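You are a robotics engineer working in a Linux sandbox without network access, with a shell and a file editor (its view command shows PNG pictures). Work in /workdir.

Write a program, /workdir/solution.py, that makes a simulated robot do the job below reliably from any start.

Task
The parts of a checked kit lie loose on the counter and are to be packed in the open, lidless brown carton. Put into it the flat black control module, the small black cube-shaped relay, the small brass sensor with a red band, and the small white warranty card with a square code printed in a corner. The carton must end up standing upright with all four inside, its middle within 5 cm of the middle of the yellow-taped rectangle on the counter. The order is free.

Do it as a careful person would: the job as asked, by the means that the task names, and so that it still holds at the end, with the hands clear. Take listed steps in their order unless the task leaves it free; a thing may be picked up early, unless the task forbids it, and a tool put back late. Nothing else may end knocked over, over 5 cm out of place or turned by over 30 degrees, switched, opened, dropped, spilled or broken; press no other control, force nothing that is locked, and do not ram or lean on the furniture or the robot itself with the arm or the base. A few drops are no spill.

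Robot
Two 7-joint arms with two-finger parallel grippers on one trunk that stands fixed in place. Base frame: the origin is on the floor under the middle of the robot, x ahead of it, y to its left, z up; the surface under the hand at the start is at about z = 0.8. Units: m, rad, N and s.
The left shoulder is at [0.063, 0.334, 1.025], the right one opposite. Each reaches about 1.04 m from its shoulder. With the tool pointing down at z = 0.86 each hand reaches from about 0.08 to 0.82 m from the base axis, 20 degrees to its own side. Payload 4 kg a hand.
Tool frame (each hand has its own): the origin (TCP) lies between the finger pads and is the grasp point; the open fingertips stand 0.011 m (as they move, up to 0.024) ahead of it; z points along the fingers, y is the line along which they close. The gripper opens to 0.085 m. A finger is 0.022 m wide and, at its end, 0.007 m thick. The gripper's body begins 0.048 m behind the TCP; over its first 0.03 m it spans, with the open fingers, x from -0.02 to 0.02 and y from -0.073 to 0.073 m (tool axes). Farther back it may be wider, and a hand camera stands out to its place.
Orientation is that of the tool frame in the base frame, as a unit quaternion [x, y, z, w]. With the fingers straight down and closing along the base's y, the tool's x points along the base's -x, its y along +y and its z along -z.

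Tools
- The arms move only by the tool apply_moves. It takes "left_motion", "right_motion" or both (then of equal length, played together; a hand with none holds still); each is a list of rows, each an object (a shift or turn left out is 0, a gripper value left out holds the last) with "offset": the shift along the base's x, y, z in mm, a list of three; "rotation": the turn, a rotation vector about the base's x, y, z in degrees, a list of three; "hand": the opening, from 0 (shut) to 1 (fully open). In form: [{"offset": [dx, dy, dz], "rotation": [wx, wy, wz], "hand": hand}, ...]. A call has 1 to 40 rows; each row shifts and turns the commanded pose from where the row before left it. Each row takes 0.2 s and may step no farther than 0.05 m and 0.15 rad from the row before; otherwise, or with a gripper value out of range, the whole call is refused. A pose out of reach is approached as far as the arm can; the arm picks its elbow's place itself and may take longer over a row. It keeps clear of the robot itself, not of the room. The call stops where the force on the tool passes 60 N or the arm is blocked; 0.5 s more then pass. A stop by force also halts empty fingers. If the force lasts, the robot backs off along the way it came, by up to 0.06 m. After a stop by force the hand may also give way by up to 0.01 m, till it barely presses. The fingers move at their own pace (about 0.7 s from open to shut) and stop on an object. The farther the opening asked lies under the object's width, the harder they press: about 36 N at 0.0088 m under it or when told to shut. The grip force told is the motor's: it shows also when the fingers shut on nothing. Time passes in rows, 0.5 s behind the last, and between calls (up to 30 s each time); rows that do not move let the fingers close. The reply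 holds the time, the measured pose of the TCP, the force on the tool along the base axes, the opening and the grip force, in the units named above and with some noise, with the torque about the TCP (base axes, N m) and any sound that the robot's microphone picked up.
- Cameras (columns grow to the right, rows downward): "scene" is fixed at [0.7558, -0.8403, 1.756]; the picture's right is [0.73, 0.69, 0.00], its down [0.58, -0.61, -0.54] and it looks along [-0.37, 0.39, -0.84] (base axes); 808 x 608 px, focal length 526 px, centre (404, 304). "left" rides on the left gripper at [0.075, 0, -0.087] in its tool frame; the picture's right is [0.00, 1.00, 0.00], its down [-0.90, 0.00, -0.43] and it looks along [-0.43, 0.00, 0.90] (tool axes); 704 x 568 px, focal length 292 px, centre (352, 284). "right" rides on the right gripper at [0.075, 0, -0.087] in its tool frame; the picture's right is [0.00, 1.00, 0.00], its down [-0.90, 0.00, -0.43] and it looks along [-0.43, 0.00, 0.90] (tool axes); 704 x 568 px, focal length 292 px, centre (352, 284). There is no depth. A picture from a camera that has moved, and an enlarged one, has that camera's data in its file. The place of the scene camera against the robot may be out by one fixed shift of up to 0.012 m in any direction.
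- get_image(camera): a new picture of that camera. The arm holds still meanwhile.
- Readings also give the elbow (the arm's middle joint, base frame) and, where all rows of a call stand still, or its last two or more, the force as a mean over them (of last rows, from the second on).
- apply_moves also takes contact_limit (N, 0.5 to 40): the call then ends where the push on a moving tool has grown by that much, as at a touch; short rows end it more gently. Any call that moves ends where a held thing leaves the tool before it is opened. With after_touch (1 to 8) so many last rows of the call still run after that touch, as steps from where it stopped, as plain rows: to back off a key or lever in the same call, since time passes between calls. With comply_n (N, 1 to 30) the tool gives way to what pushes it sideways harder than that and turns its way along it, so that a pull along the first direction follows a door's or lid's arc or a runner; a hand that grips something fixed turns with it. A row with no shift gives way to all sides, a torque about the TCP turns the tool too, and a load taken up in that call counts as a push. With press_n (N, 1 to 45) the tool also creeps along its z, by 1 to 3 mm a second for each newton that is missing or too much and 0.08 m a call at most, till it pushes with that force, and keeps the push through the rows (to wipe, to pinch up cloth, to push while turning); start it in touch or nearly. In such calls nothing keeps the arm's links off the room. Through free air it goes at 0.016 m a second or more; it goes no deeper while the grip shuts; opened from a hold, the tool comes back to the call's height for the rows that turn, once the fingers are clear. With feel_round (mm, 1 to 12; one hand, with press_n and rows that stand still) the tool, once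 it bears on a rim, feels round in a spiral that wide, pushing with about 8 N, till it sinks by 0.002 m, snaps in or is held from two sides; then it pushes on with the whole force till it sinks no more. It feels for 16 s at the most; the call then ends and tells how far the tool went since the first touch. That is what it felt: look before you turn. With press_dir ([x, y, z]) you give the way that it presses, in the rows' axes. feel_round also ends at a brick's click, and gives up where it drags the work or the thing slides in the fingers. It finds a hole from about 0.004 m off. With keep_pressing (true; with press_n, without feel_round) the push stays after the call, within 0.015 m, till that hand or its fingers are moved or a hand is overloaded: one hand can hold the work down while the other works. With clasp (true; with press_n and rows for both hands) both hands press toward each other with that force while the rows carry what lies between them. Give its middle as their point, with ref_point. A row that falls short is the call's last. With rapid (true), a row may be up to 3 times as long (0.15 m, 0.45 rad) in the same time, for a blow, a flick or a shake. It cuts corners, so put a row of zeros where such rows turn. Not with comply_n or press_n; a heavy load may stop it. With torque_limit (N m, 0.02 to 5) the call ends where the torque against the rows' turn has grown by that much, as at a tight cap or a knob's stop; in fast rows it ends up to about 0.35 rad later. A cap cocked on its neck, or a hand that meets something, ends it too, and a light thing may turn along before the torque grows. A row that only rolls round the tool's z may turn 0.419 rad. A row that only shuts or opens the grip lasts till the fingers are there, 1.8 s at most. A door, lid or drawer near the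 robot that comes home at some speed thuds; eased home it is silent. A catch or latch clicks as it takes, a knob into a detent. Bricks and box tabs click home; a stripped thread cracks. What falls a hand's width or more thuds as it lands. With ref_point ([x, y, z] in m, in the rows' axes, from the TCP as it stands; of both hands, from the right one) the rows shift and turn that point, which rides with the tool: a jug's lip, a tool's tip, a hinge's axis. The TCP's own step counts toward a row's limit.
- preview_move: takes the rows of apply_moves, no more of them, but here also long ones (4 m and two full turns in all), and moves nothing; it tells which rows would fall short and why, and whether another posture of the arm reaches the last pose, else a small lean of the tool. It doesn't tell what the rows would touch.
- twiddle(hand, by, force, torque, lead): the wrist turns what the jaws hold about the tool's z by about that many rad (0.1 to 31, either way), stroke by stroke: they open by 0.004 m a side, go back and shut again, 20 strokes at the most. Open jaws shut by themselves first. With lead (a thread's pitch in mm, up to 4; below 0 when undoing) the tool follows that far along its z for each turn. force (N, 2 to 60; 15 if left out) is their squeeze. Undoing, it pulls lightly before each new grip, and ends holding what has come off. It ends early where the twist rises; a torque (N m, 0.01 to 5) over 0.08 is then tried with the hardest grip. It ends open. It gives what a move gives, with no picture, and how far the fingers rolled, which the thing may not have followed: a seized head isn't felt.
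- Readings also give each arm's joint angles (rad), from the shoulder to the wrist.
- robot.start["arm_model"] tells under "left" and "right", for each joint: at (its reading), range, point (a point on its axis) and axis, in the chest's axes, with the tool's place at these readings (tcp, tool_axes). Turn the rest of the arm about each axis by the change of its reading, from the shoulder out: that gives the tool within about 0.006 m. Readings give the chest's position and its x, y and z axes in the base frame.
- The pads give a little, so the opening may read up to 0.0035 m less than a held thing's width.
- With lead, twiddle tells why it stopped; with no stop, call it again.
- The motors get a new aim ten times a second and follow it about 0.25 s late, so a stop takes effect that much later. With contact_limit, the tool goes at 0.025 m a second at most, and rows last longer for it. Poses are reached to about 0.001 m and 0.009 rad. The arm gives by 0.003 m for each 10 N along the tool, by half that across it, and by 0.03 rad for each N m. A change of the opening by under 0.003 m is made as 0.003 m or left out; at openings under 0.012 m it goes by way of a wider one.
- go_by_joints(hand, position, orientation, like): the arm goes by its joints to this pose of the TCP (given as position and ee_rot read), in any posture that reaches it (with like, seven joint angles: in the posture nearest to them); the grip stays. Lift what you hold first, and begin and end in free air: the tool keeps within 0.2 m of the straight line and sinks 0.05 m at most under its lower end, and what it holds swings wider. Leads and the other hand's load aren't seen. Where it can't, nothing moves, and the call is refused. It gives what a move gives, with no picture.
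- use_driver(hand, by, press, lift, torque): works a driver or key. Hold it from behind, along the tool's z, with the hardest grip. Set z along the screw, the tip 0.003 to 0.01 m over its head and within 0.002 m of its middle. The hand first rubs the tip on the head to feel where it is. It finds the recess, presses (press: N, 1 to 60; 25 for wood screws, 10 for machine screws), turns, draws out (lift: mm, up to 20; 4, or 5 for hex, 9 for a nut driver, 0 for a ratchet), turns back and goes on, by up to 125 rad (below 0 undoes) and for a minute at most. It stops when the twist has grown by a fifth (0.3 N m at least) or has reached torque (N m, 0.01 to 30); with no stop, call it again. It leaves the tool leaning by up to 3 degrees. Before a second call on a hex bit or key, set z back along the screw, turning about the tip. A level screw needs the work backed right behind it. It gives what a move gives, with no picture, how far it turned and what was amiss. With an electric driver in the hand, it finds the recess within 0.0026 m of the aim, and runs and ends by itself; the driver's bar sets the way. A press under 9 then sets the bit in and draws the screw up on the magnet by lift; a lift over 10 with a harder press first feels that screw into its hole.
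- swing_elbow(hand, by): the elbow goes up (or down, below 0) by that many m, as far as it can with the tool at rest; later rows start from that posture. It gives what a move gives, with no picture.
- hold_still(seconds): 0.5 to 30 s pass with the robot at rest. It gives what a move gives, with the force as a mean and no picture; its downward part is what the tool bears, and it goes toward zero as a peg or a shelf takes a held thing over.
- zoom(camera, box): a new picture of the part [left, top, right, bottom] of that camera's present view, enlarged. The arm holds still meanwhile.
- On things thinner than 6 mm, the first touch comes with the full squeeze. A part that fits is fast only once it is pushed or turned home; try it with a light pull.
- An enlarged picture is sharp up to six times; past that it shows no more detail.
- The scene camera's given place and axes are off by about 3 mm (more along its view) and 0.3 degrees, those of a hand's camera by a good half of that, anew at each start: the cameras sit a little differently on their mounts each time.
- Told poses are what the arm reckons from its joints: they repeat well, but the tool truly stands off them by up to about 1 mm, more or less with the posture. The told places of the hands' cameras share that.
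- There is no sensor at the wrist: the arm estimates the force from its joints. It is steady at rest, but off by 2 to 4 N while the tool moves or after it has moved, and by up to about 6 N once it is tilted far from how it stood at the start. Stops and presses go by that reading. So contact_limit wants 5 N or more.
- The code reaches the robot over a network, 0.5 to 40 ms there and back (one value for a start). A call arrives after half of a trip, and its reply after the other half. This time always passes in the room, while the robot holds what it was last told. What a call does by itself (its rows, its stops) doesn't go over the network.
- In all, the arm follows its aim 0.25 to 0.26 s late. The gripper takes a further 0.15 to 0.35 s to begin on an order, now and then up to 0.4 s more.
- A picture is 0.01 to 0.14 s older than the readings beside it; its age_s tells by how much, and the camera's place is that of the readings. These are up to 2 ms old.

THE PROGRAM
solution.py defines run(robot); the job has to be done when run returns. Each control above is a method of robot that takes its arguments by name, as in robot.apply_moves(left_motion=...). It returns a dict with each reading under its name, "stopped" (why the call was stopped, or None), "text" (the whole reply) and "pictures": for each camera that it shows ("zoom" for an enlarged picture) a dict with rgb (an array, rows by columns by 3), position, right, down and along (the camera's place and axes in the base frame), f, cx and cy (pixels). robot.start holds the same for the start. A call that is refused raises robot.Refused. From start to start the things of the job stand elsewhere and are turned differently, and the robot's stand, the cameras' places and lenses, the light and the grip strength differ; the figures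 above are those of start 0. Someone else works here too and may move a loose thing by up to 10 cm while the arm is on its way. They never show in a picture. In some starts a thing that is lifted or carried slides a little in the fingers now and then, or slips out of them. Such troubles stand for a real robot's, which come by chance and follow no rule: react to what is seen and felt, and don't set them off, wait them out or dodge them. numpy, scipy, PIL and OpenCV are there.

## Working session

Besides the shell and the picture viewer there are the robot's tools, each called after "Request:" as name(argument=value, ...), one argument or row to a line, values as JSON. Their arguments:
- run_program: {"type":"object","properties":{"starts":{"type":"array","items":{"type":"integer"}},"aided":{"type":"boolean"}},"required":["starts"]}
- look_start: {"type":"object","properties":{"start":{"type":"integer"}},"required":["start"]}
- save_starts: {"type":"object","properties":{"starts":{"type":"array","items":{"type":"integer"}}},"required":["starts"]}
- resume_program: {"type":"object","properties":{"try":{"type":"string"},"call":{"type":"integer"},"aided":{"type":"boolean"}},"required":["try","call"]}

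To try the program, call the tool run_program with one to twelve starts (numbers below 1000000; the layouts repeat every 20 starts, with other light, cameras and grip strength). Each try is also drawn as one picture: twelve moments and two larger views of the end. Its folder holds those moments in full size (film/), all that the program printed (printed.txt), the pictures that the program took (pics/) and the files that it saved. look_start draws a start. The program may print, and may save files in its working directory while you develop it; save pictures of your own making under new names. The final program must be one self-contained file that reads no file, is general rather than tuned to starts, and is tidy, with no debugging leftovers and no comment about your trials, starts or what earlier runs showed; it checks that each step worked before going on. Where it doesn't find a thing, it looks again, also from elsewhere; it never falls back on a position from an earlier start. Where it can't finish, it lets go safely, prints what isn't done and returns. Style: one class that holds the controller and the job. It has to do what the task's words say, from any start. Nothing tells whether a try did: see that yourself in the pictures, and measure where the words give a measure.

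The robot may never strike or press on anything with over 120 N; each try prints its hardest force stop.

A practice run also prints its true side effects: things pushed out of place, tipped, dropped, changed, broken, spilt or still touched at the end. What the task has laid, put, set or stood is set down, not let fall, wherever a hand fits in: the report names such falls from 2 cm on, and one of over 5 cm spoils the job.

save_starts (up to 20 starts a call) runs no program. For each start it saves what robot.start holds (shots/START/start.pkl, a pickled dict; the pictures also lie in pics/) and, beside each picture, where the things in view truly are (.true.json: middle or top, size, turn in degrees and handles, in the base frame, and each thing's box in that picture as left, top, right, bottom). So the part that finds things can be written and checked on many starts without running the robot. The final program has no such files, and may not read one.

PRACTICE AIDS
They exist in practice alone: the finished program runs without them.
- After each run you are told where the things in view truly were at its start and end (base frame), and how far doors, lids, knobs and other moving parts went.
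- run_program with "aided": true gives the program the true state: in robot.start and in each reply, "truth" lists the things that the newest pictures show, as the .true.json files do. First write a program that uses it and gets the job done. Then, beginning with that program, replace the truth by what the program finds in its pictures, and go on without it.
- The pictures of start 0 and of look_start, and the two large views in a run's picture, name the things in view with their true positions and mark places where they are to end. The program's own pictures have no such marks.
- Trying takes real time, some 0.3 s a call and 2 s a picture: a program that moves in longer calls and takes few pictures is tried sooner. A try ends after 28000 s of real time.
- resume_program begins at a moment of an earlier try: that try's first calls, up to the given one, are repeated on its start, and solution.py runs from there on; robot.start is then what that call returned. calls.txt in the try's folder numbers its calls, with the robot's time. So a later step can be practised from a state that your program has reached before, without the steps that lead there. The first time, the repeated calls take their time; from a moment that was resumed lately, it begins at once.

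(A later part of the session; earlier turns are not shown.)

Request:
run_program(
  starts=[210,211,212,213,214,215,216,217,218,219],
)

```text
start 210: the program ran to its end; ended at 291 s after 162 calls; force stops 0; side effects: none; picture: runs/013_start210/film.png
truly, at the start (base frame, m): control module M 4108 middle [0.329, -0.133, 0.813], turned 139.0 degrees; open carton middle [0.348, -0.473, 0.844], turned 16.0 degrees; relay middle [0.504, -0.49, 0.813], turned 94.0 degrees; temperature sensor middle [0.423, -0.602, 0.809], turned 50.0 degrees; warranty card middle [0.37, -0.63, 0.8], its own corners [[0.313, -0.6, 0.8], [0.36, -0.694, 0.8], [0.427, -0.66, 0.8], [0.38, -0.566, 0.8]], 100% lying open; packing area top [0.595, -0.61, 0.8], turned -90.0 degrees; right catch middle [0.598, 0.042, 0.844], turned to 0.0 degrees (shut 0.0, open 110.0); cable lug middle [0.575, -0.067, 0.812], turned 69.0 degrees; cable lug middle [0.56, -0.096, 0.811], turned -95.0 degrees; cable lug middle [0.561, -0.09, 0.808], turned -27.0 degrees; cable lug middle [0.586, -0.083, 0.807], turned -44.0 degrees; cable lug middle [0.601, -0.089, 0.815], turned 156.0 degrees; cable lug middle [0.572, -0.121, 0.815], turned 172.0 degrees; cable lug middle [0.566, -0.098, 0.804], turned -139.0 degrees; cable lug middle [0.615, -0.077, 0.806], turned -7.0 degrees; cable lug middle [0.568, -0.111, 0.807], turned 96.0 degrees
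truly, at the end (base frame, m): control module M 4108 middle [0.595, -0.631, 0.817], turned -180.0 degrees; open carton middle [0.596, -0.61, 0.844], turned 90.0 degrees; relay middle [0.567, -0.555, 0.817], turned 89.0 degrees; temperature sensor middle [0.624, -0.555, 0.813], turned 90.0 degrees; warranty card middle [0.6, -0.63, 0.83], its own corners [[0.564, -0.577, 0.83], [0.562, -0.682, 0.83], [0.637, -0.683, 0.83], [0.639, -0.578, 0.83]], 100% lying open; packing area top [0.595, -0.61, 0.8], turned -90.0 degrees; weighing tub middle [0.74, -0.55, 0.843], turned -90.0 degrees; organiser lid middle [0.502, 0.337, 0.884], turned to 147.0 degrees (shut 0.0, open 140.0); goods-in pad middle [0.595, -0.82, 0.804], turned 180.0 degrees; mailer tuck flap middle [0.725, -0.799, 0.838], turned to 0.5 degrees (shut -17.0, open 90.0); open organiser middle [0.36, 0.338, 0.821], turned -90.0 degrees; right catch middle [0.274, 0.264, 0.83], turned to 110.0 degrees (shut 0.0, open 110.0); tub of nuts middle [0.85, -0.59, 0.843], turned -90.0 degrees; test button middle [0.824, -0.418, 0.855], slid to -0.0 (shut 0.0, open 0.003); marker pen middle [0.7, -0.32, 0.809], turned -85.0 degrees; tester power switch middle [0.819, -0.374, 0.867], turned to 0.0 degrees (shut 0.0, open 44.0)
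truly, parts that move: right catch turns from 0 (shut) to 110 (open) degrees: 0 at the start, 0 to 110 on the way, 110 at the end; organiser lid turns from 0 (shut) to 140 (open) degrees: 147 at the start, 147 to 147 on the way, 147 at the end; right catch turns from 0 (shut) to 110 (open) degrees: 110 at the start, 110 to 110 on the way, 110 at the end; left catch turns from 0 (shut) to 110 (open) degrees: 110 at the start, 110 to 110 on the way, 110 at the end; left catch turns from 0 (shut) to 110 (open) degrees: 0 at the start, 0 to 0 on the way, 0 at the end; box lid turns from 0 (shut) to 125 (open) degrees: -0 at the start, -0 to -0 on the way, -0 at the end; organiser lid turns from 0 (shut) to 140 (open) degrees: -0 at the start, -0 to -0 on the way, -0 at the end; right catch turns from 0 (shut) to 110 (open) degrees: 0 at the start, 0 to 0 on the way, 0 at the end
All four are in the carton, and it stands in the rectangle.

start 211: the program ran to its end; ended at 321 s after 178 calls; force stops 0; side effects: none; picture: runs/013_start211/film.png
truly, at the start (base frame, m): control module M 4108 middle [0.415, -0.08, 0.813], turned 140.0 degrees; open carton middle [0.349, -0.353, 0.844], turned 84.0 degrees; relay middle [0.584, -0.33, 0.813], turned 179.0 degrees; temperature sensor middle [0.677, -0.491, 0.809], turned 38.0 degrees; warranty card middle [0.42, -0.63, 0.8], its own corners [[0.363, -0.6, 0.8], [0.41, -0.694, 0.8], [0.477, -0.66, 0.8], [0.43, -0.566, 0.8]], 100% lying open; packing area top [0.645, -0.61, 0.8], turned -90.0 degrees; right catch middle [0.648, 0.042, 0.844], turned to 0.0 degrees (shut 0.0, open 110.0); cable lug middle [0.625, -0.067, 0.812], turned 69.0 degrees; cable lug middle [0.61, -0.096, 0.811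], turned -95.0 degrees; cable lug middle [0.611, -0.09, 0.808], turned -27.0 degrees; cable lug middle [0.636, -0.083, 0.807], turned -44.0 degrees; cable lug middle [0.616, -0.098, 0.804], turned -139.0 degrees; cable lug middle [0.622, -0.122, 0.815], turned 172.0 degrees; cable lug middle [0.651, -0.089, 0.815], turned 156.0 degrees; cable lug middle [0.618, -0.111, 0.807], turned 96.0 degrees; cable lug middle [0.665, -0.077, 0.806], turned -7.0 degrees
truly, at the end (base frame, m): control module M 4108 middle [0.643, -0.631, 0.817], turned 180.0 degrees; open carton middle [0.644, -0.61, 0.844], turned 90.0 degrees; relay middle [0.617, -0.557, 0.817], turned -91.0 degrees; temperature sensor middle [0.673, -0.556, 0.813], turned 89.0 degrees; warranty card middle [0.649, -0.63, 0.83], its own corners [[0.613, -0.577, 0.83], [0.61, -0.682, 0.83], [0.685, -0.684, 0.83], [0.687, -0.579, 0.83]], 100% lying open; packing area top [0.645, -0.61, 0.8], turned -90.0 degrees; weighing tub middle [0.79, -0.55, 0.843], turned -90.0 degrees; organiser lid middle [0.552, 0.337, 0.884], turned to 147.0 degrees (shut 0.0, open 140.0); goods-in pad middle [0.645, -0.82, 0.804], turned 180.0 degrees; right catch middle [0.324, 0.264, 0.83], turned to 110.0 degrees (shut 0.0, open 110.0); mailer tuck flap middle [0.775, -0.799, 0.838], turned to 0.5 degrees (shut -17.0, open 90.0); open organiser middle [0.41, 0.338, 0.821], turned -90.0 degrees; mailer tab middle [0.772, -0.82, 0.85], turned to 0.0 degrees (shut 0.0, open 150.0); tub of nuts middle [0.9, -0.59, 0.843], turned -90.0 degrees; left catch middle [0.326, 0.414, 0.83], turned to 110.0 degrees (shut 0.0, open 110.0); test button middle [0.874, -0.418, 0.855], slid to -0.0 (shut 0.0, open 0.003)
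truly, parts that move: right catch turns from 0 (shut) to 110 (open) degrees: 0 at the start, 0 to 110 on the way, 110 at the end; organiser lid turns from 0 (shut) to 140 (open) degrees: 147 at the start, -0 to 147 on the way, 147 at the end; left catch turns from 0 (shut) to 110 (open) degrees: 110 at the start, 110 to 110 on the way, 110 at the end; left catch turns from 0 (shut) to 110 (open) degrees: 0 at the start, 0 to 0 on the way, 0 at the end; box lid turns from 0 (shut) to 125 (open) degrees: -0 at the start, -0 to -0 on the way, -0 at the end; mailer tab turns from 0 (shut) to 150 (open) degrees: 0 at the start, 0 to 0 on the way, 0 at the end; mailer tuck flap turns from -17 (shut) to 90 (open) degrees: 0.5 at the start, 0.5 to 0.5 on the way, 0.5 at the end; mailer lid turns from 0 (shut) to 125 (open) degrees: -0 at the start, -0 to -0 on the way, -0 at the end
Setback: the sensor is no longer where it was.
All four are in the carton, and it stands in the rectangle.

start 212: the program ran to its end; ended at 322 s after 175 calls; force stops 0; side effects: none; picture: runs/013_start212/film.png
truly, at the start (base frame, m): control module M 4108 middle [0.482, -0.154, 0.813], turned -43.0 degrees; open carton middle [0.389, -0.433, 0.844], turned -175.0 degrees; relay middle [0.547, -0.264, 0.813], turned 117.0 degrees; temperature sensor middle [0.64, -0.19, 0.809], turned 75.0 degrees; warranty card middle [0.42, -0.63, 0.8], its own corners [[0.363, -0.6, 0.8], [0.41, -0.694, 0.8], [0.477, -0.66, 0.8], [0.43, -0.566, 0.8]], 100% lying open; packing area top [0.645, -0.61, 0.8], turned -90.0 degrees; cable lug middle [0.61, -0.096, 0.811], turned -95.0 degrees; cable lug middle [0.611, -0.09, 0.808], turned -27.0 degrees; cable lug middle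 [0.625, -0.067, 0.812], turned 69.0 degrees; cable lug middle [0.622, -0.121, 0.815], turned 172.0 degrees; right catch middle [0.648, 0.042, 0.844], turned to 0.0 degrees (shut 0.0, open 110.0); cable lug middle [0.618, -0.111, 0.807], turned 96.0 degrees; cable lug middle [0.616, -0.098, 0.804], turned -139.0 degrees; cable lug middle [0.636, -0.083, 0.807], turned -44.0 degrees; cable lug middle [0.629, -0.114, 0.807], turned 95.0 degrees; cable lug middle [0.639, -0.121, 0.811], turned 127.0 degrees
truly, at the end (base frame, m): control module M 4108 middle [0.645, -0.632, 0.817], turned 0.0 degrees; open carton middle [0.645, -0.61, 0.844], turned -90.0 degrees; relay middle [0.619, -0.557, 0.817], turned -90.0 degrees; temperature sensor middle [0.673, -0.557, 0.813], turned 90.0 degrees; warranty card middle [0.653, -0.63, 0.83], its own corners [[0.616, -0.577, 0.83], [0.615, -0.682, 0.83], [0.69, -0.683, 0.83], [0.691, -0.578, 0.83]], 100% lying open; packing area top [0.645, -0.61, 0.8], turned -90.0 degrees; weighing tub middle [0.79, -0.55, 0.843], turned -90.0 degrees; organiser lid middle [0.552, 0.337, 0.884], turned to 147.0 degrees (shut 0.0, open 140.0); goods-in pad middle [0.645, -0.82, 0.804], turned 180.0 degrees; right catch middle [0.324, 0.264, 0.83], turned to 110.0 degrees (shut 0.0, open 110.0); mailer tuck flap middle [0.775, -0.799, 0.838], turned to 0.5 degrees (shut -17.0, open 90.0); open organiser middle [0.41, 0.338, 0.821], turned -90.0 degrees; mailer tab middle [0.772, -0.82, 0.85], turned to 0.0 degrees (shut 0.0, open 150.0); tub of nuts middle [0.9, -0.59, 0.843], turned -90.0 degrees; test button middle [0.874, -0.418, 0.855], slid to -0.0 (shut 0.0, open 0.003); marker pen middle [0.75, -0.32, 0.809], turned -85.0 degrees
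truly, parts that move: right catch turns from 0 (shut) to 110 (open) degrees: 0 at the start, 0 to 110 on the way, 110 at the end; organiser lid turns from 0 (shut) to 140 (open) degrees: 147 at the start, -0 to 147 on the way, 147 at the end; left catch turns from 0 (shut) to 110 (open) degrees: 0 at the start, 0 to 110 on the way, 0 at the end; box lid turns from 0 (shut) to 125 (open) degrees: -0 at the start, -0 to -0 on the way, -0 at the end; calculator equals key slides from 0 (shut) to 2 (open) mm: -0 at the start, -0 to -0 on the way, -0 at the end; mailer tab turns from 0 (shut) to 150 (open) degrees: 0 at the start, 0 to 0 on the way, 0 at the end; mailer tuck flap turns from -17 (shut) to 90 (open) degrees: 0.5 at the start, 0.5 to 0.5 on the way, 0.5 at the end; mailer lid turns from 0 (shut) to 125 (open) degrees: -0 at the start, -0 to -0 on the way, -0 at the end
Setback: the sensor is no longer where it was.
All four are in the carton, and it stands in the rectangle.

start 213: the program ran to its end; ended at 348 s after 189 calls; force stops 0; side effects: none; picture: runs/013_start213/film.png
truly, at the start (base frame, m): control module M 4108 middle [0.36, -0.108, 0.813], turned -98.0 degrees; open carton middle [0.379, -0.447, 0.844], turned 13.0 degrees; relay middle [0.533, -0.223, 0.813], turned 179.0 degrees; temperature sensor middle [0.485, -0.615, 0.809], turned -91.0 degrees; warranty card middle [0.37, -0.63, 0.8], its own corners [[0.313, -0.6, 0.8], [0.36, -0.694, 0.8], [0.427, -0.66, 0.8], [0.38, -0.566, 0.8]], 100% lying open; packing area top [0.595, -0.61, 0.8], turned -90.0 degrees; right catch middle [0.598, 0.042, 0.844], turned to 0.0 degrees (shut 0.0, open 110.0); cable lug middle [0.56, -0.096, 0.811], turned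 -95.0 degrees; cable lug middle [0.561, -0.09, 0.808], turned -27.0 degrees; cable lug middle [0.575, -0.067, 0.812], turned 69.0 degrees; cable lug middle [0.566, -0.098, 0.804], turned -139.0 degrees; cable lug middle [0.572, -0.122, 0.815], turned 172.0 degrees; cable lug middle [0.586, -0.083, 0.807], turned -44.0 degrees; cable lug middle [0.568, -0.111, 0.807], turned 96.0 degrees; cable lug middle [0.579, -0.114, 0.807], turned 95.0 degrees; cable lug middle [0.601, -0.089, 0.815], turned 156.0 degrees
truly, at the end (base frame, m): control module M 4108 middle [0.604, -0.63, 0.817], turned -180.0 degrees; open carton middle [0.595, -0.611, 0.844], turned 90.0 degrees; relay middle [0.573, -0.558, 0.817], turned -94.0 degrees; temperature sensor middle [0.635, -0.556, 0.813], turned -91.0 degrees; warranty card middle [0.603, -0.631, 0.83], its own corners [[0.565, -0.578, 0.83], [0.565, -0.683, 0.83], [0.64, -0.683, 0.83], [0.64, -0.578, 0.83]], 100% lying open; packing area top [0.595, -0.61, 0.8], turned -90.0 degrees; weighing tub middle [0.74, -0.55, 0.843], turned -90.0 degrees; organiser lid middle [0.502, 0.337, 0.884], turned to 147.0 degrees (shut 0.0, open 140.0); goods-in pad middle [0.595, -0.82, 0.804], turned 180.0 degrees; open organiser middle [0.36, 0.338, 0.821], turned -90.0 degrees; mailer tab middle [0.722, -0.82, 0.85], turned to 0.0 degrees (shut 0.0, open 150.0); right catch middle [0.274, 0.264, 0.83], turned to 110.0 degrees (shut 0.0, open 110.0); tub of nuts middle [0.85, -0.59, 0.843], turned -90.0 degrees; test button middle [0.824, -0.418, 0.855], slid to -0.0 (shut 0.0, open 0.003); marker pen middle [0.7, -0.32, 0.809], turned -85.0 degrees; tester power switch middle [0.819, -0.374, 0.867], turned to 0.0 degrees (shut 0.0, open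 44.0)
truly, parts that move: right catch turns from 0 (shut) to 110 (open) degrees: 0 at the start, 0 to 110 on the way, 110 at the end; organiser lid turns from 0 (shut) to 140 (open) degrees: 147 at the start, 147 to 147 on the way, 147 at the end; left catch turns from 0 (shut) to 110 (open) degrees: 0 at the start, 0 to 0 on the way, 0 at the end; box lid turns from 0 (shut) to 125 (open) degrees: -0 at the start, -0 to -0 on the way, -0 at the end; calculator equals key slides from 0 (shut) to 2 (open) mm: -0 at the start, -0 to -0 on the way, -0 at the end; calculator plus key slides from 0 (shut) to 2 (open) mm: -0 at the start, -0 to -0 on the way, -0 at the end; calculator point key slides from 0 (shut) to 2 (open) mm: -0 at the start, -0 to -0 on the way, -0 at the end; calculator minus key slides from 0 (shut) to 2 (open) mm: -0 at the start, -0 to -0 on the way, -0 at the end
Setback: the relay is no longer where it was.
Setback: the carton slipped out of the jaws.
All four are in the carton, and it stands in the rectangle.

start 214: the program ran to its end; ended at 287 s after 155 calls; force stops 0; side effects: none; picture: runs/013_start214/film.png
truly, at the start (base frame, m): control module M 4108 middle [0.423, -0.067, 0.813], turned -2.0 degrees; open carton middle [0.397, -0.403, 0.844], turned 8.0 degrees; relay middle [0.629, -0.339, 0.813], turned 70.0 degrees; temperature sensor middle [0.683, -0.642, 0.809], turned -86.0 degrees; warranty card middle [0.42, -0.68, 0.8], its own corners [[0.363, -0.65, 0.8], [0.41, -0.744, 0.8], [0.477, -0.71, 0.8], [0.43, -0.616, 0.8]], 100% lying open; packing area top [0.645, -0.66, 0.8], turned -90.0 degrees; right catch middle [0.648, -0.008, 0.844], turned to 0.0 degrees (shut 0.0, open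 110.0); cable lug middle [0.625, -0.117, 0.812], turned 69.0 degrees; cable lug middle [0.61, -0.146, 0.811], turned -95.0 degrees; cable lug middle [0.611, -0.14, 0.808], turned -27.0 degrees; left catch middle [0.627, 0.141, 0.844], turned to 0.0 degrees (shut 0.0, open 110.0); cable lug middle [0.636, -0.133, 0.807], turned -44.0 degrees; cable lug middle [0.616, -0.148, 0.804], turned -139.0 degrees; cable lug middle [0.622, -0.171, 0.815], turned 172.0 degrees; cable lug middle [0.618, -0.161, 0.807], turned 96.0 degrees; cable lug middle [0.651, -0.139, 0.815], turned 156.0 degrees
truly, at the end (base frame, m): control module M 4108 middle [0.646, -0.68, 0.817], turned 0.0 degrees; open carton middle [0.646, -0.66, 0.844], turned 90.0 degrees; relay middle [0.62, -0.607, 0.817], turned 87.0 degrees; temperature sensor middle [0.676, -0.606, 0.813], turned -90.0 degrees; warranty card middle [0.65, -0.681, 0.83], its own corners [[0.614, -0.628, 0.83], [0.61, -0.732, 0.83], [0.685, -0.735, 0.83], [0.689, -0.63, 0.83]], 100% lying open; packing area top [0.645, -0.66, 0.8], turned -90.0 degrees; weighing tub middle [0.79, -0.6, 0.843], turned -90.0 degrees; organiser lid middle [0.552, 0.287, 0.884], turned to 147.0 degrees (shut 0.0, open 140.0); goods-in pad middle [0.645, -0.87, 0.804], turned 180.0 degrees; mailer tuck flap middle [0.775, -0.849, 0.838], turned to 0.5 degrees (shut -17.0, open 90.0); left catch middle [0.325, 0.364, 0.83], turned to 110.0 degrees (shut 0.0, open 110.0); open organiser middle [0.41, 0.288, 0.821], turned -90.0 degrees; mailer tab middle [0.772, -0.87, 0.85], turned to 0.0 degrees (shut 0.0, open 150.0); right catch middle [0.324, 0.214, 0.83], turned to 110.0 degrees (shut 0.0, open 110.0); tub of nuts middle [0.9, -0.64, 0.843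], turned -90.0 degrees; test button middle [0.874, -0.468, 0.855], slid to -0.0 (shut 0.0, open 0.003)
truly, parts that move: right catch turns from 0 (shut) to 110 (open) degrees: 0 at the start, 0 to 110 on the way, 110 at the end; left catch turns from 0 (shut) to 110 (open) degrees: 0 at the start, 0 to 110 on the way, 110 at the end; organiser lid turns from 0 (shut) to 140 (open) degrees: 147 at the start, 147 to 147 on the way, 147 at the end; left catch turns from 0 (shut) to 110 (open) degrees: 110 at the start, 110 to 110 on the way, 110 at the end; box lid turns from 0 (shut) to 125 (open) degrees: -0 at the start, -0 to -0 on the way, -0 at the end; left catch turns from 0 (shut) to 110 (open) degrees: 0 at the start, 0 to 0 on the way, 0 at the end; calculator point key slides from 0 (shut) to 2 (open) mm: -0 at the start, -0 to -0 on the way, -0 at the end; calculator double zero key slides from 0 (shut) to 2 (open) mm: -0 at the start, -0 to -0 on the way, -0 at the end
All four are in the carton, and it stands in the rectangle.

start 215: the program ran to its end; ended at 399 s after 240 calls; force stops 0; side effects: none; picture: runs/013_start215/film.png
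truly, at the start (base frame, m): control module M 4108 middle [0.54, -0.08, 0.813], turned 126.0 degrees; open carton middle [0.415, -0.354, 0.844], turned 91.0 degrees; relay middle [0.47, -0.202, 0.813], turned -45.0 degrees; temperature sensor middle [0.758, -0.15, 0.809], turned -108.0 degrees; warranty card middle [0.47, -0.58, 0.8], its own corners [[0.413, -0.55, 0.8], [0.46, -0.644, 0.8], [0.527, -0.61, 0.8], [0.48, -0.516, 0.8]], 100% lying open; packing area top [0.695, -0.56, 0.8], turned -90.0 degrees; cable lug middle [0.66, -0.046, 0.811], turned -95.0 degrees; right catch middle [0.698, 0.092, 0.844], turned to 0.0 degrees (shut 0.0, open 110.0); cable lug middle [0.675, -0.017, 0.812], turned 69.0 degrees; cable lug middle [0.661, -0.04, 0.808], turned -27.0 degrees; cable lug middle [0.672, -0.072, 0.815], turned 172.0 degrees; cable lug middle [0.666, -0.048, 0.804], turned -139.0 degrees; cable lug middle [0.668, -0.061, 0.807], turned 96.0 degrees; cable lug middle [0.686, -0.033, 0.807], turned -44.0 degrees; cable lug middle [0.679, -0.064, 0.807], turned 95.0 degrees; cable lug middle [0.701, -0.039, 0.815], turned 156.0 degrees
truly, at the end (base frame, m): control module M 4108 middle [0.695, -0.582, 0.817], turned 179.0 degrees; open carton middle [0.694, -0.563, 0.844], turned 90.0 degrees; relay middle [0.666, -0.508, 0.817], turned -91.0 degrees; temperature sensor middle [0.724, -0.504, 0.813], turned -91.0 degrees; warranty card middle [0.698, -0.583, 0.83], its own corners [[0.662, -0.529, 0.83], [0.66, -0.634, 0.83], [0.735, -0.636, 0.83], [0.737, -0.531, 0.83]], 100% lying open; packing area top [0.695, -0.56, 0.8], turned -90.0 degrees; weighing tub middle [0.84, -0.5, 0.843], turned -90.0 degrees; right catch middle [0.374, 0.314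, 0.83], turned to 110.0 degrees (shut 0.0, open 110.0); goods-in pad middle [0.695, -0.77, 0.804], turned 180.0 degrees; mailer tuck flap middle [0.825, -0.749, 0.838], turned to 0.5 degrees (shut -17.0, open 90.0); mailer tab middle [0.822, -0.77, 0.85], turned to 0.0 degrees (shut 0.0, open 150.0); organiser lid middle [0.602, 0.387, 0.884], turned to 147.0 degrees (shut 0.0, open 140.0); tub of nuts middle [0.95, -0.54, 0.843], turned -90.0 degrees; test button middle [0.924, -0.368, 0.855], slid to -0.0 (shut 0.0, open 0.003); marker pen middle [0.8, -0.27, 0.809], turned -85.0 degrees; open organiser middle [0.46, 0.388, 0.821], turned -90.0 degrees
truly, parts that move: right catch turns from 0 (shut) to 110 (open) degrees: 0 at the start, 0 to 110 on the way, 110 at the end; organiser lid turns from 0 (shut) to 140 (open) degrees: 147 at the start, 147 to 147 on the way, 147 at the end; left catch turns from 0 (shut) to 110 (open) degrees: 110 at the start, 110 to 110 on the way, 110 at the end; left catch turns from 0 (shut) to 110 (open) degrees: 0 at the start, 0 to 0 on the way, 0 at the end; box lid turns from 0 (shut) to 125 (open) degrees: -0 at the start, -0 to -0 on the way, -0 at the end; mailer tab turns from 0 (shut) to 150 (open) degrees: 0 at the start, 0 to 0 on the way, 0 at the end; mailer tuck flap turns from -17 (shut) to 90 (open) degrees: 0.5 at the start, 0.5 to 0.5 on the way, 0.5 at the end; mailer lid turns from 0 (shut) to 125 (open) degrees: -0 at the start, -0 to -0 on the way, -0 at the end
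Setback: the sensor is no longer where it was.
Setback: the module is not to be seen.
All four are in the carton, and it stands in the rectangle.

start 216: the program ran to its end; ended at 284 s after 153 calls; force stops 0; side effects: none; picture: runs/013_start216/film.png
truly, at the start (base frame, m): control module M 4108 middle [0.336, -0.221, 0.813], turned 47.0 degrees; open carton middle [0.356, -0.466, 0.844], turned -165.0 degrees; relay middle [0.615, -0.232, 0.813], turned 147.0 degrees; temperature sensor middle [0.39, -0.339, 0.809], turned 170.0 degrees; warranty card middle [0.37, -0.63, 0.8], its own corners [[0.313, -0.6, 0.8], [0.36, -0.694, 0.8], [0.427, -0.66, 0.8], [0.38, -0.566, 0.8]], 100% lying open; packing area top [0.595, -0.61, 0.8], turned -90.0 degrees; right catch middle [0.598, 0.042, 0.844], turned to 0.0 degrees (shut 0.0, open 110.0); cable lug middle [0.575, -0.067, 0.812], turned 69.0 degrees; cable lug middle [0.56, -0.096, 0.811], turned -95.0 degrees; cable lug middle [0.561, -0.09, 0.808], turned -27.0 degrees; cable lug middle [0.572, -0.121, 0.815], turned 172.0 degrees; cable lug middle [0.586, -0.083, 0.807], turned -44.0 degrees; cable lug middle [0.566, -0.098, 0.804], turned -139.0 degrees; cable lug middle [0.568, -0.111, 0.807], turned 96.0 degrees; cable lug middle [0.601, -0.089, 0.815], turned 156.0 degrees; cable lug middle [0.579, -0.114, 0.807], turned 95.0 degrees
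truly, at the end (base frame, m): control module M 4108 middle [0.595, -0.631, 0.817], turned 1.0 degrees; open carton middle [0.595, -0.611, 0.844], turned -90.0 degrees; relay middle [0.566, -0.56, 0.817], turned 95.0 degrees; temperature sensor middle [0.622, -0.555, 0.813], turned -90.0 degrees; warranty card middle [0.602, -0.631, 0.83], its own corners [[0.565, -0.578, 0.83], [0.565, -0.683, 0.83], [0.64, -0.683, 0.83], [0.64, -0.578, 0.83]], 100% lying open; packing area top [0.595, -0.61, 0.8], turned -90.0 degrees; weighing tub middle [0.74, -0.55, 0.843], turned -90.0 degrees; organiser lid middle [0.502, 0.337, 0.884], turned to 147.0 degrees (shut 0.0, open 140.0); goods-in pad middle [0.595, -0.82, 0.804], turned 180.0 degrees; mailer tuck flap middle [0.725, -0.799, 0.838], turned to 0.5 degrees (shut -17.0, open 90.0); mailer tab middle [0.722, -0.82, 0.85], turned to 0.0 degrees (shut 0.0, open 150.0); open organiser middle [0.36, 0.338, 0.821], turned -90.0 degrees; tub of nuts middle [0.85, -0.59, 0.843], turned -90.0 degrees; right catch middle [0.274, 0.264, 0.83], turned to 110.0 degrees (shut 0.0, open 110.0); test button middle [0.824, -0.418, 0.855], slid to -0.0 (shut 0.0, open 0.003); marker pen middle [0.7, -0.32, 0.809], turned -85.0 degrees
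truly, parts that move: right catch turns from 0 (shut) to 110 (open) degrees: 0 at the start, 0 to 110 on the way, 110 at the end; organiser lid turns from 0 (shut) to 140 (open) degrees: 147 at the start, 147 to 147 on the way, 147 at the end; right catch turns from 0 (shut) to 110 (open) degrees: 110 at the start, 110 to 110 on the way, 110 at the end; left catch turns from 0 (shut) to 110 (open) degrees: 0 at the start, 0 to 0 on the way, 0 at the end; calculator equals key slides from 0 (shut) to 2 (open) mm: -0 at the start, -0 to -0 on the way, -0 at the end; calculator point key slides from 0 (shut) to 2 (open) mm: -0 at the start, -0 to -0 on the way, -0 at the end; organiser lid turns from 0 (shut) to 140 (open) degrees: -0 at the start, -0 to -0 on the way, -0 at the end; calculator double zero key slides from 0 (shut) to 2 (open) mm: -0 at the start, -0 to -0 on the way, -0 at the end
All four are in the carton, and it stands in the rectangle.

start 217: the program ran to its end; ended at 296 s after 161 calls; force stops 0; side effects: none; picture: runs/013_start217/film.png
truly, at the start (base frame, m): control module M 4108 middle [0.409, -0.137, 0.813], turned 138.0 degrees; open carton middle [0.364, -0.44, 0.844], turned -103.0 degrees; relay middle [0.644, -0.507, 0.813], turned -98.0 degrees; temperature sensor middle [0.547, -0.547, 0.809], turned -117.0 degrees; warranty card middle [0.37, -0.68, 0.8], its own corners [[0.313, -0.65, 0.8], [0.36, -0.744, 0.8], [0.427, -0.71, 0.8], [0.38, -0.616, 0.8]], 100% lying open; packing area top [0.595, -0.66, 0.8], turned -90.0 degrees; right catch middle [0.598, -0.008, 0.844], turned to 0.0 degrees (shut 0.0, open 110.0); left catch middle [0.577, 0.141, 0.844], turned to 0.0 degrees (shut 0.0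, open 110.0); organiser lid middle [0.662, 0.077, 0.845], turned to -0.0 degrees (shut 0.0, open 140.0); cable lug middle [0.575, -0.117, 0.812], turned 69.0 degrees; cable lug middle [0.56, -0.146, 0.811], turned -95.0 degrees; cable lug middle [0.561, -0.14, 0.808], turned -27.0 degrees; cable lug middle [0.586, -0.133, 0.807], turned -44.0 degrees; cable lug middle [0.566, -0.148, 0.804], turned -139.0 degrees; cable lug middle [0.601, -0.139, 0.815], turned 156.0 degrees; cable lug middle [0.572, -0.171, 0.815], turned 172.0 degrees
truly, at the end (base frame, m): control module M 4108 middle [0.596, -0.687, 0.817], turned -180.0 degrees; open carton middle [0.596, -0.661, 0.844], turned -90.0 degrees; relay middle [0.569, -0.61, 0.817], turned -90.0 degrees; temperature sensor middle [0.624, -0.608, 0.813], turned -90.0 degrees; warranty card middle [0.604, -0.681, 0.83], its own corners [[0.567, -0.628, 0.829], [0.567, -0.733, 0.83], [0.642, -0.733, 0.83], [0.642, -0.628, 0.83]], 100% lying open; packing area top [0.595, -0.66, 0.8], turned -90.0 degrees; weighing tub middle [0.74, -0.6, 0.843], turned -90.0 degrees; organiser lid middle [0.502, 0.287, 0.884], turned to 147.0 degrees (shut 0.0, open 140.0); goods-in pad middle [0.595, -0.87, 0.804], turned 180.0 degrees; open organiser middle [0.36, 0.288, 0.821], turned -90.0 degrees; mailer tab middle [0.722, -0.87, 0.85], turned to 0.0 degrees (shut 0.0, open 150.0); tub of nuts middle [0.85, -0.64, 0.843], turned -90.0 degrees; test button middle [0.824, -0.468, 0.855], slid to -0.0 (shut 0.0, open 0.003); left catch middle [0.275, 0.364, 0.83], turned to 110.0 degrees (shut 0.0, open 110.0); marker pen middle [0.7, -0.37, 0.809], turned -85.0 degrees; right catch middle [0.274, 0.214, 0.83], turned to 110.0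 degrees (shut 0.0, open 110.0)
truly, parts that move: right catch turns from 0 (shut) to 110 (open) degrees: 0 at the start, 0 to 110 on the way, 110 at the end; left catch turns from 0 (shut) to 110 (open) degrees: 0 at the start, 0 to 110 on the way, 110 at the end; organiser lid turns from 0 (shut) to 140 (open) degrees: -0 at the start, -0 to 147 on the way, 147 at the end; left catch turns from 0 (shut) to 110 (open) degrees: 110 at the start, 110 to 110 on the way, 110 at the end; box lid turns from 0 (shut) to 125 (open) degrees: -0 at the start, -0 to -0 on the way, -0 at the end; left catch turns from 0 (shut) to 110 (open) degrees: 0 at the start, 0 to 0 on the way, 0 at the end; calculator equals key slides from 0 (shut) to 2 (open) mm: -0 at the start, -0 to -0 on the way, -0 at the end; calculator point key slides from 0 (shut) to 2 (open) mm: -0 at the start, -0 to -0 on the way, -0 at the end
All four are in the carton, and it stands in the rectangle.

start 218: the program ran to its end; ended at 297 s after 156 calls; force stops 0; side effects: none; picture: runs/013_start218/film.png
truly, at the start (base frame, m): control module M 4108 middle [0.38, -0.211, 0.813], turned 90.0 degrees; open carton middle [0.384, -0.448, 0.844], turned -180.0 degrees; relay middle [0.679, -0.236, 0.813], turned -174.0 degrees; temperature sensor middle [0.525, -0.445, 0.809], turned -20.0 degrees; warranty card middle [0.42, -0.63, 0.8], its own corners [[0.363, -0.6, 0.8], [0.41, -0.694, 0.8], [0.477, -0.66, 0.8], [0.43, -0.566, 0.8]], 100% lying open; packing area top [0.645, -0.61, 0.8], turned -90.0 degrees
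truly, at the end (base frame, m): control module M 4108 middle [0.644, -0.631, 0.817], turned 180.0 degrees; open carton middle [0.645, -0.61, 0.844], turned -90.0 degrees; relay middle [0.617, -0.557, 0.817], turned -90.0 degrees; temperature sensor middle [0.675, -0.559, 0.813], turned -2.0 degrees; warranty card middle [0.656, -0.629, 0.83], its own corners [[0.619, -0.576, 0.83], [0.617, -0.681, 0.83], [0.692, -0.682, 0.83], [0.694, -0.577, 0.83]], 100% lying open; packing area top [0.645, -0.61, 0.8], turned -90.0 degrees; weighing tub middle [0.79, -0.55, 0.843], turned -90.0 degrees; organiser lid middle [0.552, 0.337, 0.884], turned to 147.0 degrees (shut 0.0, open 140.0); goods-in pad middle [0.645, -0.82, 0.804], turned 180.0 degrees; right catch middle [0.324, 0.264, 0.83], turned to 110.0 degrees (shut 0.0, open 110.0); mailer left dust flap middle [0.857, -0.7, 0.844], turned to 0.6 degrees (shut -11.0, open 85.0); mailer tuck flap middle [0.775, -0.799, 0.838], turned to 0.5 degrees (shut -17.0, open 90.0); open organiser middle [0.41, 0.338, 0.821], turned -90.0 degrees; mailer tab middle [0.772, -0.82, 0.85], turned to 0.0 degrees (shut 0.0, open 150.0); tub of nuts middle [0.9, -0.59, 0.843], turned -90.0 degrees; left catch middle [0.326, 0.414, 0.83], turned to 110.0 degrees (shut 0.0, open 110.0)
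truly, parts that move: organiser lid turns from 0 (shut) to 140 (open) degrees: 147 at the start, -0 to 147 on the way, 147 at the end; right catch turns from 0 (shut) to 110 (open) degrees: 110 at the start, 0 to 110 on the way, 110 at the end; left catch turns from 0 (shut) to 110 (open) degrees: 110 at the start, 110 to 110 on the way, 110 at the end; left catch turns from 0 (shut) to 110 (open) degrees: 0 at the start, 0 to 0 on the way, 0 at the end; left catch turns from 0 (shut) to 110 (open) degrees: 110 at the start, 0 to 110 on the way, 110 at the end; mailer tab turns from 0 (shut) to 150 (open) degrees: 0 at the start, 0 to 0 on the way, 0 at the end; mailer tuck flap turns from -17 (shut) to 90 (open) degrees: 0.5 at the start, 0.5 to 0.5 on the way, 0.5 at the end; mailer left dust flap turns from -11 (shut) to 85 (open) degrees: 0.6 at the start, 0.6 to 0.6 on the way, 0.6 at the end
All four are in the carton, and it stands in the rectangle.

start 219: the program ran to its end; ended at 282 s after 156 calls; force stops 0; side effects: none; picture: runs/013_start219/film.png
truly, at the start (base frame, m): control module M 4108 middle [0.585, -0.054, 0.813], turned -79.0 degrees; open carton middle [0.508, -0.389, 0.844], turned 88.0 degrees; relay middle [0.554, -0.561, 0.813], turned -63.0 degrees; temperature sensor middle [0.759, -0.592, 0.809], turned 108.0 degrees; warranty card middle [0.47, -0.68, 0.8], its own corners [[0.413, -0.65, 0.8], [0.46, -0.744, 0.8], [0.527, -0.71, 0.8], [0.48, -0.616, 0.8]], 100% lying open; packing area top [0.695, -0.66, 0.8], turned -90.0 degrees; right catch middle [0.374, 0.214, 0.83], turned to 110.0 degrees (shut 0.0, open 110.0)
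truly, at the end (base frame, m): control module M 4108 middle [0.696, -0.683, 0.817], turned 179.0 degrees; open carton middle [0.694, -0.661, 0.844], turned 90.0 degrees; relay middle [0.666, -0.61, 0.817], turned -90.0 degrees; temperature sensor middle [0.719, -0.608, 0.813], turned 92.0 degrees; warranty card middle [0.698, -0.679, 0.83], its own corners [[0.662, -0.626, 0.829], [0.66, -0.731, 0.83], [0.735, -0.732, 0.83], [0.737, -0.627, 0.828]], 100% lying open; packing area top [0.695, -0.66, 0.8], turned -90.0 degrees; weighing tub middle [0.84, -0.6, 0.843], turned -90.0 degrees; goods-in pad middle [0.695, -0.87, 0.804], turned 180.0 degrees; left catch middle [0.375, 0.364, 0.83], turned to 110.0 degrees (shut 0.0, open 110.0); mailer tuck flap middle [0.825, -0.849, 0.838], turned to 0.5 degrees (shut -17.0, open 90.0); right catch middle [0.374, 0.214, 0.83], turned to 110.0 degrees (shut 0.0, open 110.0); organiser lid middle [0.602, 0.287, 0.884], turned to 147.0 degrees (shut 0.0, open 140.0); mailer tab middle [0.822, -0.87, 0.85], turned to 0.0 degrees (shut 0.0, open 150.0); open organiser middle [0.46, 0.288, 0.821], turned -90.0 degrees; tub of nuts middle [0.95, -0.64, 0.843], turned -90.0 degrees; test button middle [0.924, -0.468, 0.855], slid to -0.0 (shut 0.0, open 0.003)
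truly, parts that move: right catch turns from 0 (shut) to 110 (open) degrees: 110 at the start, 0 to 110 on the way, 110 at the end; left catch turns from 0 (shut) to 110 (open) degrees: 110 at the start, 0 to 110 on the way, 110 at the end; organiser lid turns from 0 (shut) to 140 (open) degrees: 147 at the start, -0 to 147 on the way, 147 at the end; box lid turns from 0 (shut) to 125 (open) degrees: -0 at the start, -0 to -0 on the way, -0 at the end; mailer tuck flap turns from -17 (shut) to 90 (open) degrees: 0.5 at the start, 0.5 to 0.5 on the way, 0.5 at the end; mailer tab turns from 0 (shut) to 150 (open) degrees: 0 at the start, 0 to 0 on the way, 0 at the end; mailer lid turns from 0 (shut) to 125 (open) degrees: -0 at the start, -0 to -0 on the way, -0 at the end; mailer left dust flap turns from -11 (shut) to 85 (open) degrees: 0.6 at the start, 0.6 to 0.6 on the way, 0.6 at the end
All four are in the carton, and it stands in the rectangle.
```

```bash
cd /workdir; ls dev; ls runs/013_start215/pics | head -8; ls runs/013_start215/pics | wc -l; awk '{printf "%s:%s:%s  ", $1,$2,substr($4,1,5)} END{print ""}' runs/013_start215/calls.txt
```

```text
aided_v1.py
base.py
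build.sh
dbg.py
edit.py
evalsee.py
final_v1.py
head.py
off.py
off1.py
off2.py
off3.py
off4.py
sab.py
sab2.py
see.py
sol.py
sol_007.py
sol_011.py
util.py
000_left.json
000_left.png
000_right.json
000_right.png
000_scene.json
000_scene.png
006_right.json
006_right.png
174
1:3.8:apply  2:4.9:apply  3:6.6:go_by  4:10.3:apply  5:10.4:get_i  6:12.3:apply  7:12.3:get_i  8:14.3:apply  9:14.3:get_i  10:16.6:apply  11:16.6:get_i  12:18.6:apply  13:18.6:get_i  14:20.5:apply  15:20.5:get_i  16:22.5:apply  17:22.5:get_i  18:24.4:apply  19:24.4:get_i  20:26.8:apply  21:26.8:get_i  22:28.7:apply  23:28.7:get_i  24:41.7:apply  25:41.8:get_i  26:48.5:apply  27:48.5:get_i  28:65.6:apply  29:65.6:get_i  30:67.3:apply  31:67.3:get_i  32:68.9:apply  33:68.9:get_i  34:71.1:apply  35:74.6:apply  36:74.6:get_i  37:76.9:apply  38:80.3:apply  39:80.3:get_i  40:81.8:apply  41:81.8:get_i  42:87.4:apply  43:87.4:get_i  44:89.2:apply  45:89.2:get_i  46:90.7:apply  47:90.7:get_i  48:92.8:apply  49:96.3:apply  50:96.3:get_i  51:98.8:apply  52:100.1:apply  53:102.2:apply  54:105.6:apply  55:105.6:get_i  56:107.4:apply  57:111.9:apply  58:114.3:apply  59:115.0:apply  60:116.2:apply  61:117.3:apply  62:120.0:apply  63:121.7:apply  64:121.7:get_i  65:123.1:apply  66:123.1:get_i  67:127.7:apply  68:127.7:get_i  69:129.4:apply  70:129.4:get_i  71:131.0:apply  72:131.0:get_i  73:133.0:apply  74:136.5:apply  75:136.5:get_i  76:139.0:apply  77:140.6:apply  78:142.7:apply  79:146.0:apply  80:146.0:get_i  81:147.4:apply  82:152.0:apply  83:154.1:apply  84:154.8:apply  85:155.9:apply  86:157.1:apply  87:159.8:apply  88:161.3:apply  89:161.3:get_i  90:162.8:apply  91:162.8:get_i  92:167.9:apply  93:167.9:get_i  94:169.8:apply  95:169.8:get_i  96:171.8:apply  97:171.8:get_i  98:174.1:apply  99:174.1:get_i  100:176.1:apply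  101:176.1:get_i  102:178.0:apply  103:178.0:get_i  104:180.0:apply  105:180.0:get_i  106:181.9:apply  107:181.9:get_i  108:184.3:apply  109:184.3:get_i  110:186.2:apply  111:186.2:get_i  112:196.3:apply  113:196.3:get_i  114:198.2:apply  115:199.3:apply  116:201.9:go_by  117:203.0:apply  118:203.0:get_i  119:204.9:apply  120:204.9:get_i  121:207.3:apply  122:207.3:get_i  123:209.2:apply  124:209.3:get_i  125:211.2:apply  126:211.2:get_i  127:213.1:apply  128:213.2:get_i  129:215.1:apply  130:215.1:get_i  131:217.4:apply  132:217.4:get_i  133:219.4:apply  134:219.4:get_i  135:224.2:apply  136:227.9:apply  137:227.9:get_i  138:229.3:apply  139:229.3:get_i  140:234.7:apply  141:234.7:get_i  142:236.6:apply  143:236.6:get_i  144:238.5:apply  145:238.6:get_i  146:240.9:apply  147:240.9:get_i  148:242.8:apply  149:242.8:get_i  150:244.8:apply  151:244.8:get_i  152:246.7:apply  153:246.7:get_i  154:248.7:apply  155:248.7:get_i  156:251.0:apply  157:251.0:get_i  158:253.0:apply  159:254.1:apply  160:256.8:go_by  161:257.9:apply  162:257.9:get_i  163:261.9:apply  164:261.9:get_i  165:263.6:apply  166:263.6:get_i  167:265.2:apply  168:265.2:get_i  169:269.2:apply  170:273.2:apply  171:273.2:get_i  172:275.7:apply  173:277.5:apply  174:279.9:apply  175:283.2:apply  176:283.2:get_i  177:285.0:apply  178:289.7:apply  179:291.6:apply  180:292.4:apply  181:293.5:apply  182:294.6:apply  183:297.3:apply  184:298.6:apply  185:298.6:get_i  186:300.0:apply  187:300.0:get_i  188:304.8:apply  189:304.8:get_i  190:309.4:apply  191:310.4:apply  192:311.7:apply  193:313.6:apply  194:318.3:apply  195:320.0:apply  196:322.7:apply  197:323.4:apply  198:324.7:apply  199:326.6:apply  200:330.4:apply  201:330.4:get_i  202:331.7:apply  203:331.7:get_i  204:334.7:apply  205:334.7:get_i  206:336.4:apply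  207:336.4:get_i  208:338.0:apply  209:338.0:get_i  210:340.1:apply  211:342.8:apply  212:342.8:get_i  213:346.2:apply  214:348.6:apply  215:349.7:apply  216:353.4:apply  217:354.9:apply  218:356.9:apply  219:356.9:get_i  220:358.6:apply  221:358.6:get_i  222:360.2:apply  223:360.2:get_i  224:367.0:apply  225:368.7:apply  226:371.6:apply  227:372.9:apply  228:374.3:apply  229:376.6:apply  230:382.3:apply  231:382.3:get_i  232:384.0:apply  233:386.9:apply  234:389.4:apply  235:390.5:apply  236:392.8:apply  237:397.2:apply  238:397.2:get_i  239:398.7:apply  240:398.7:get_i  
```

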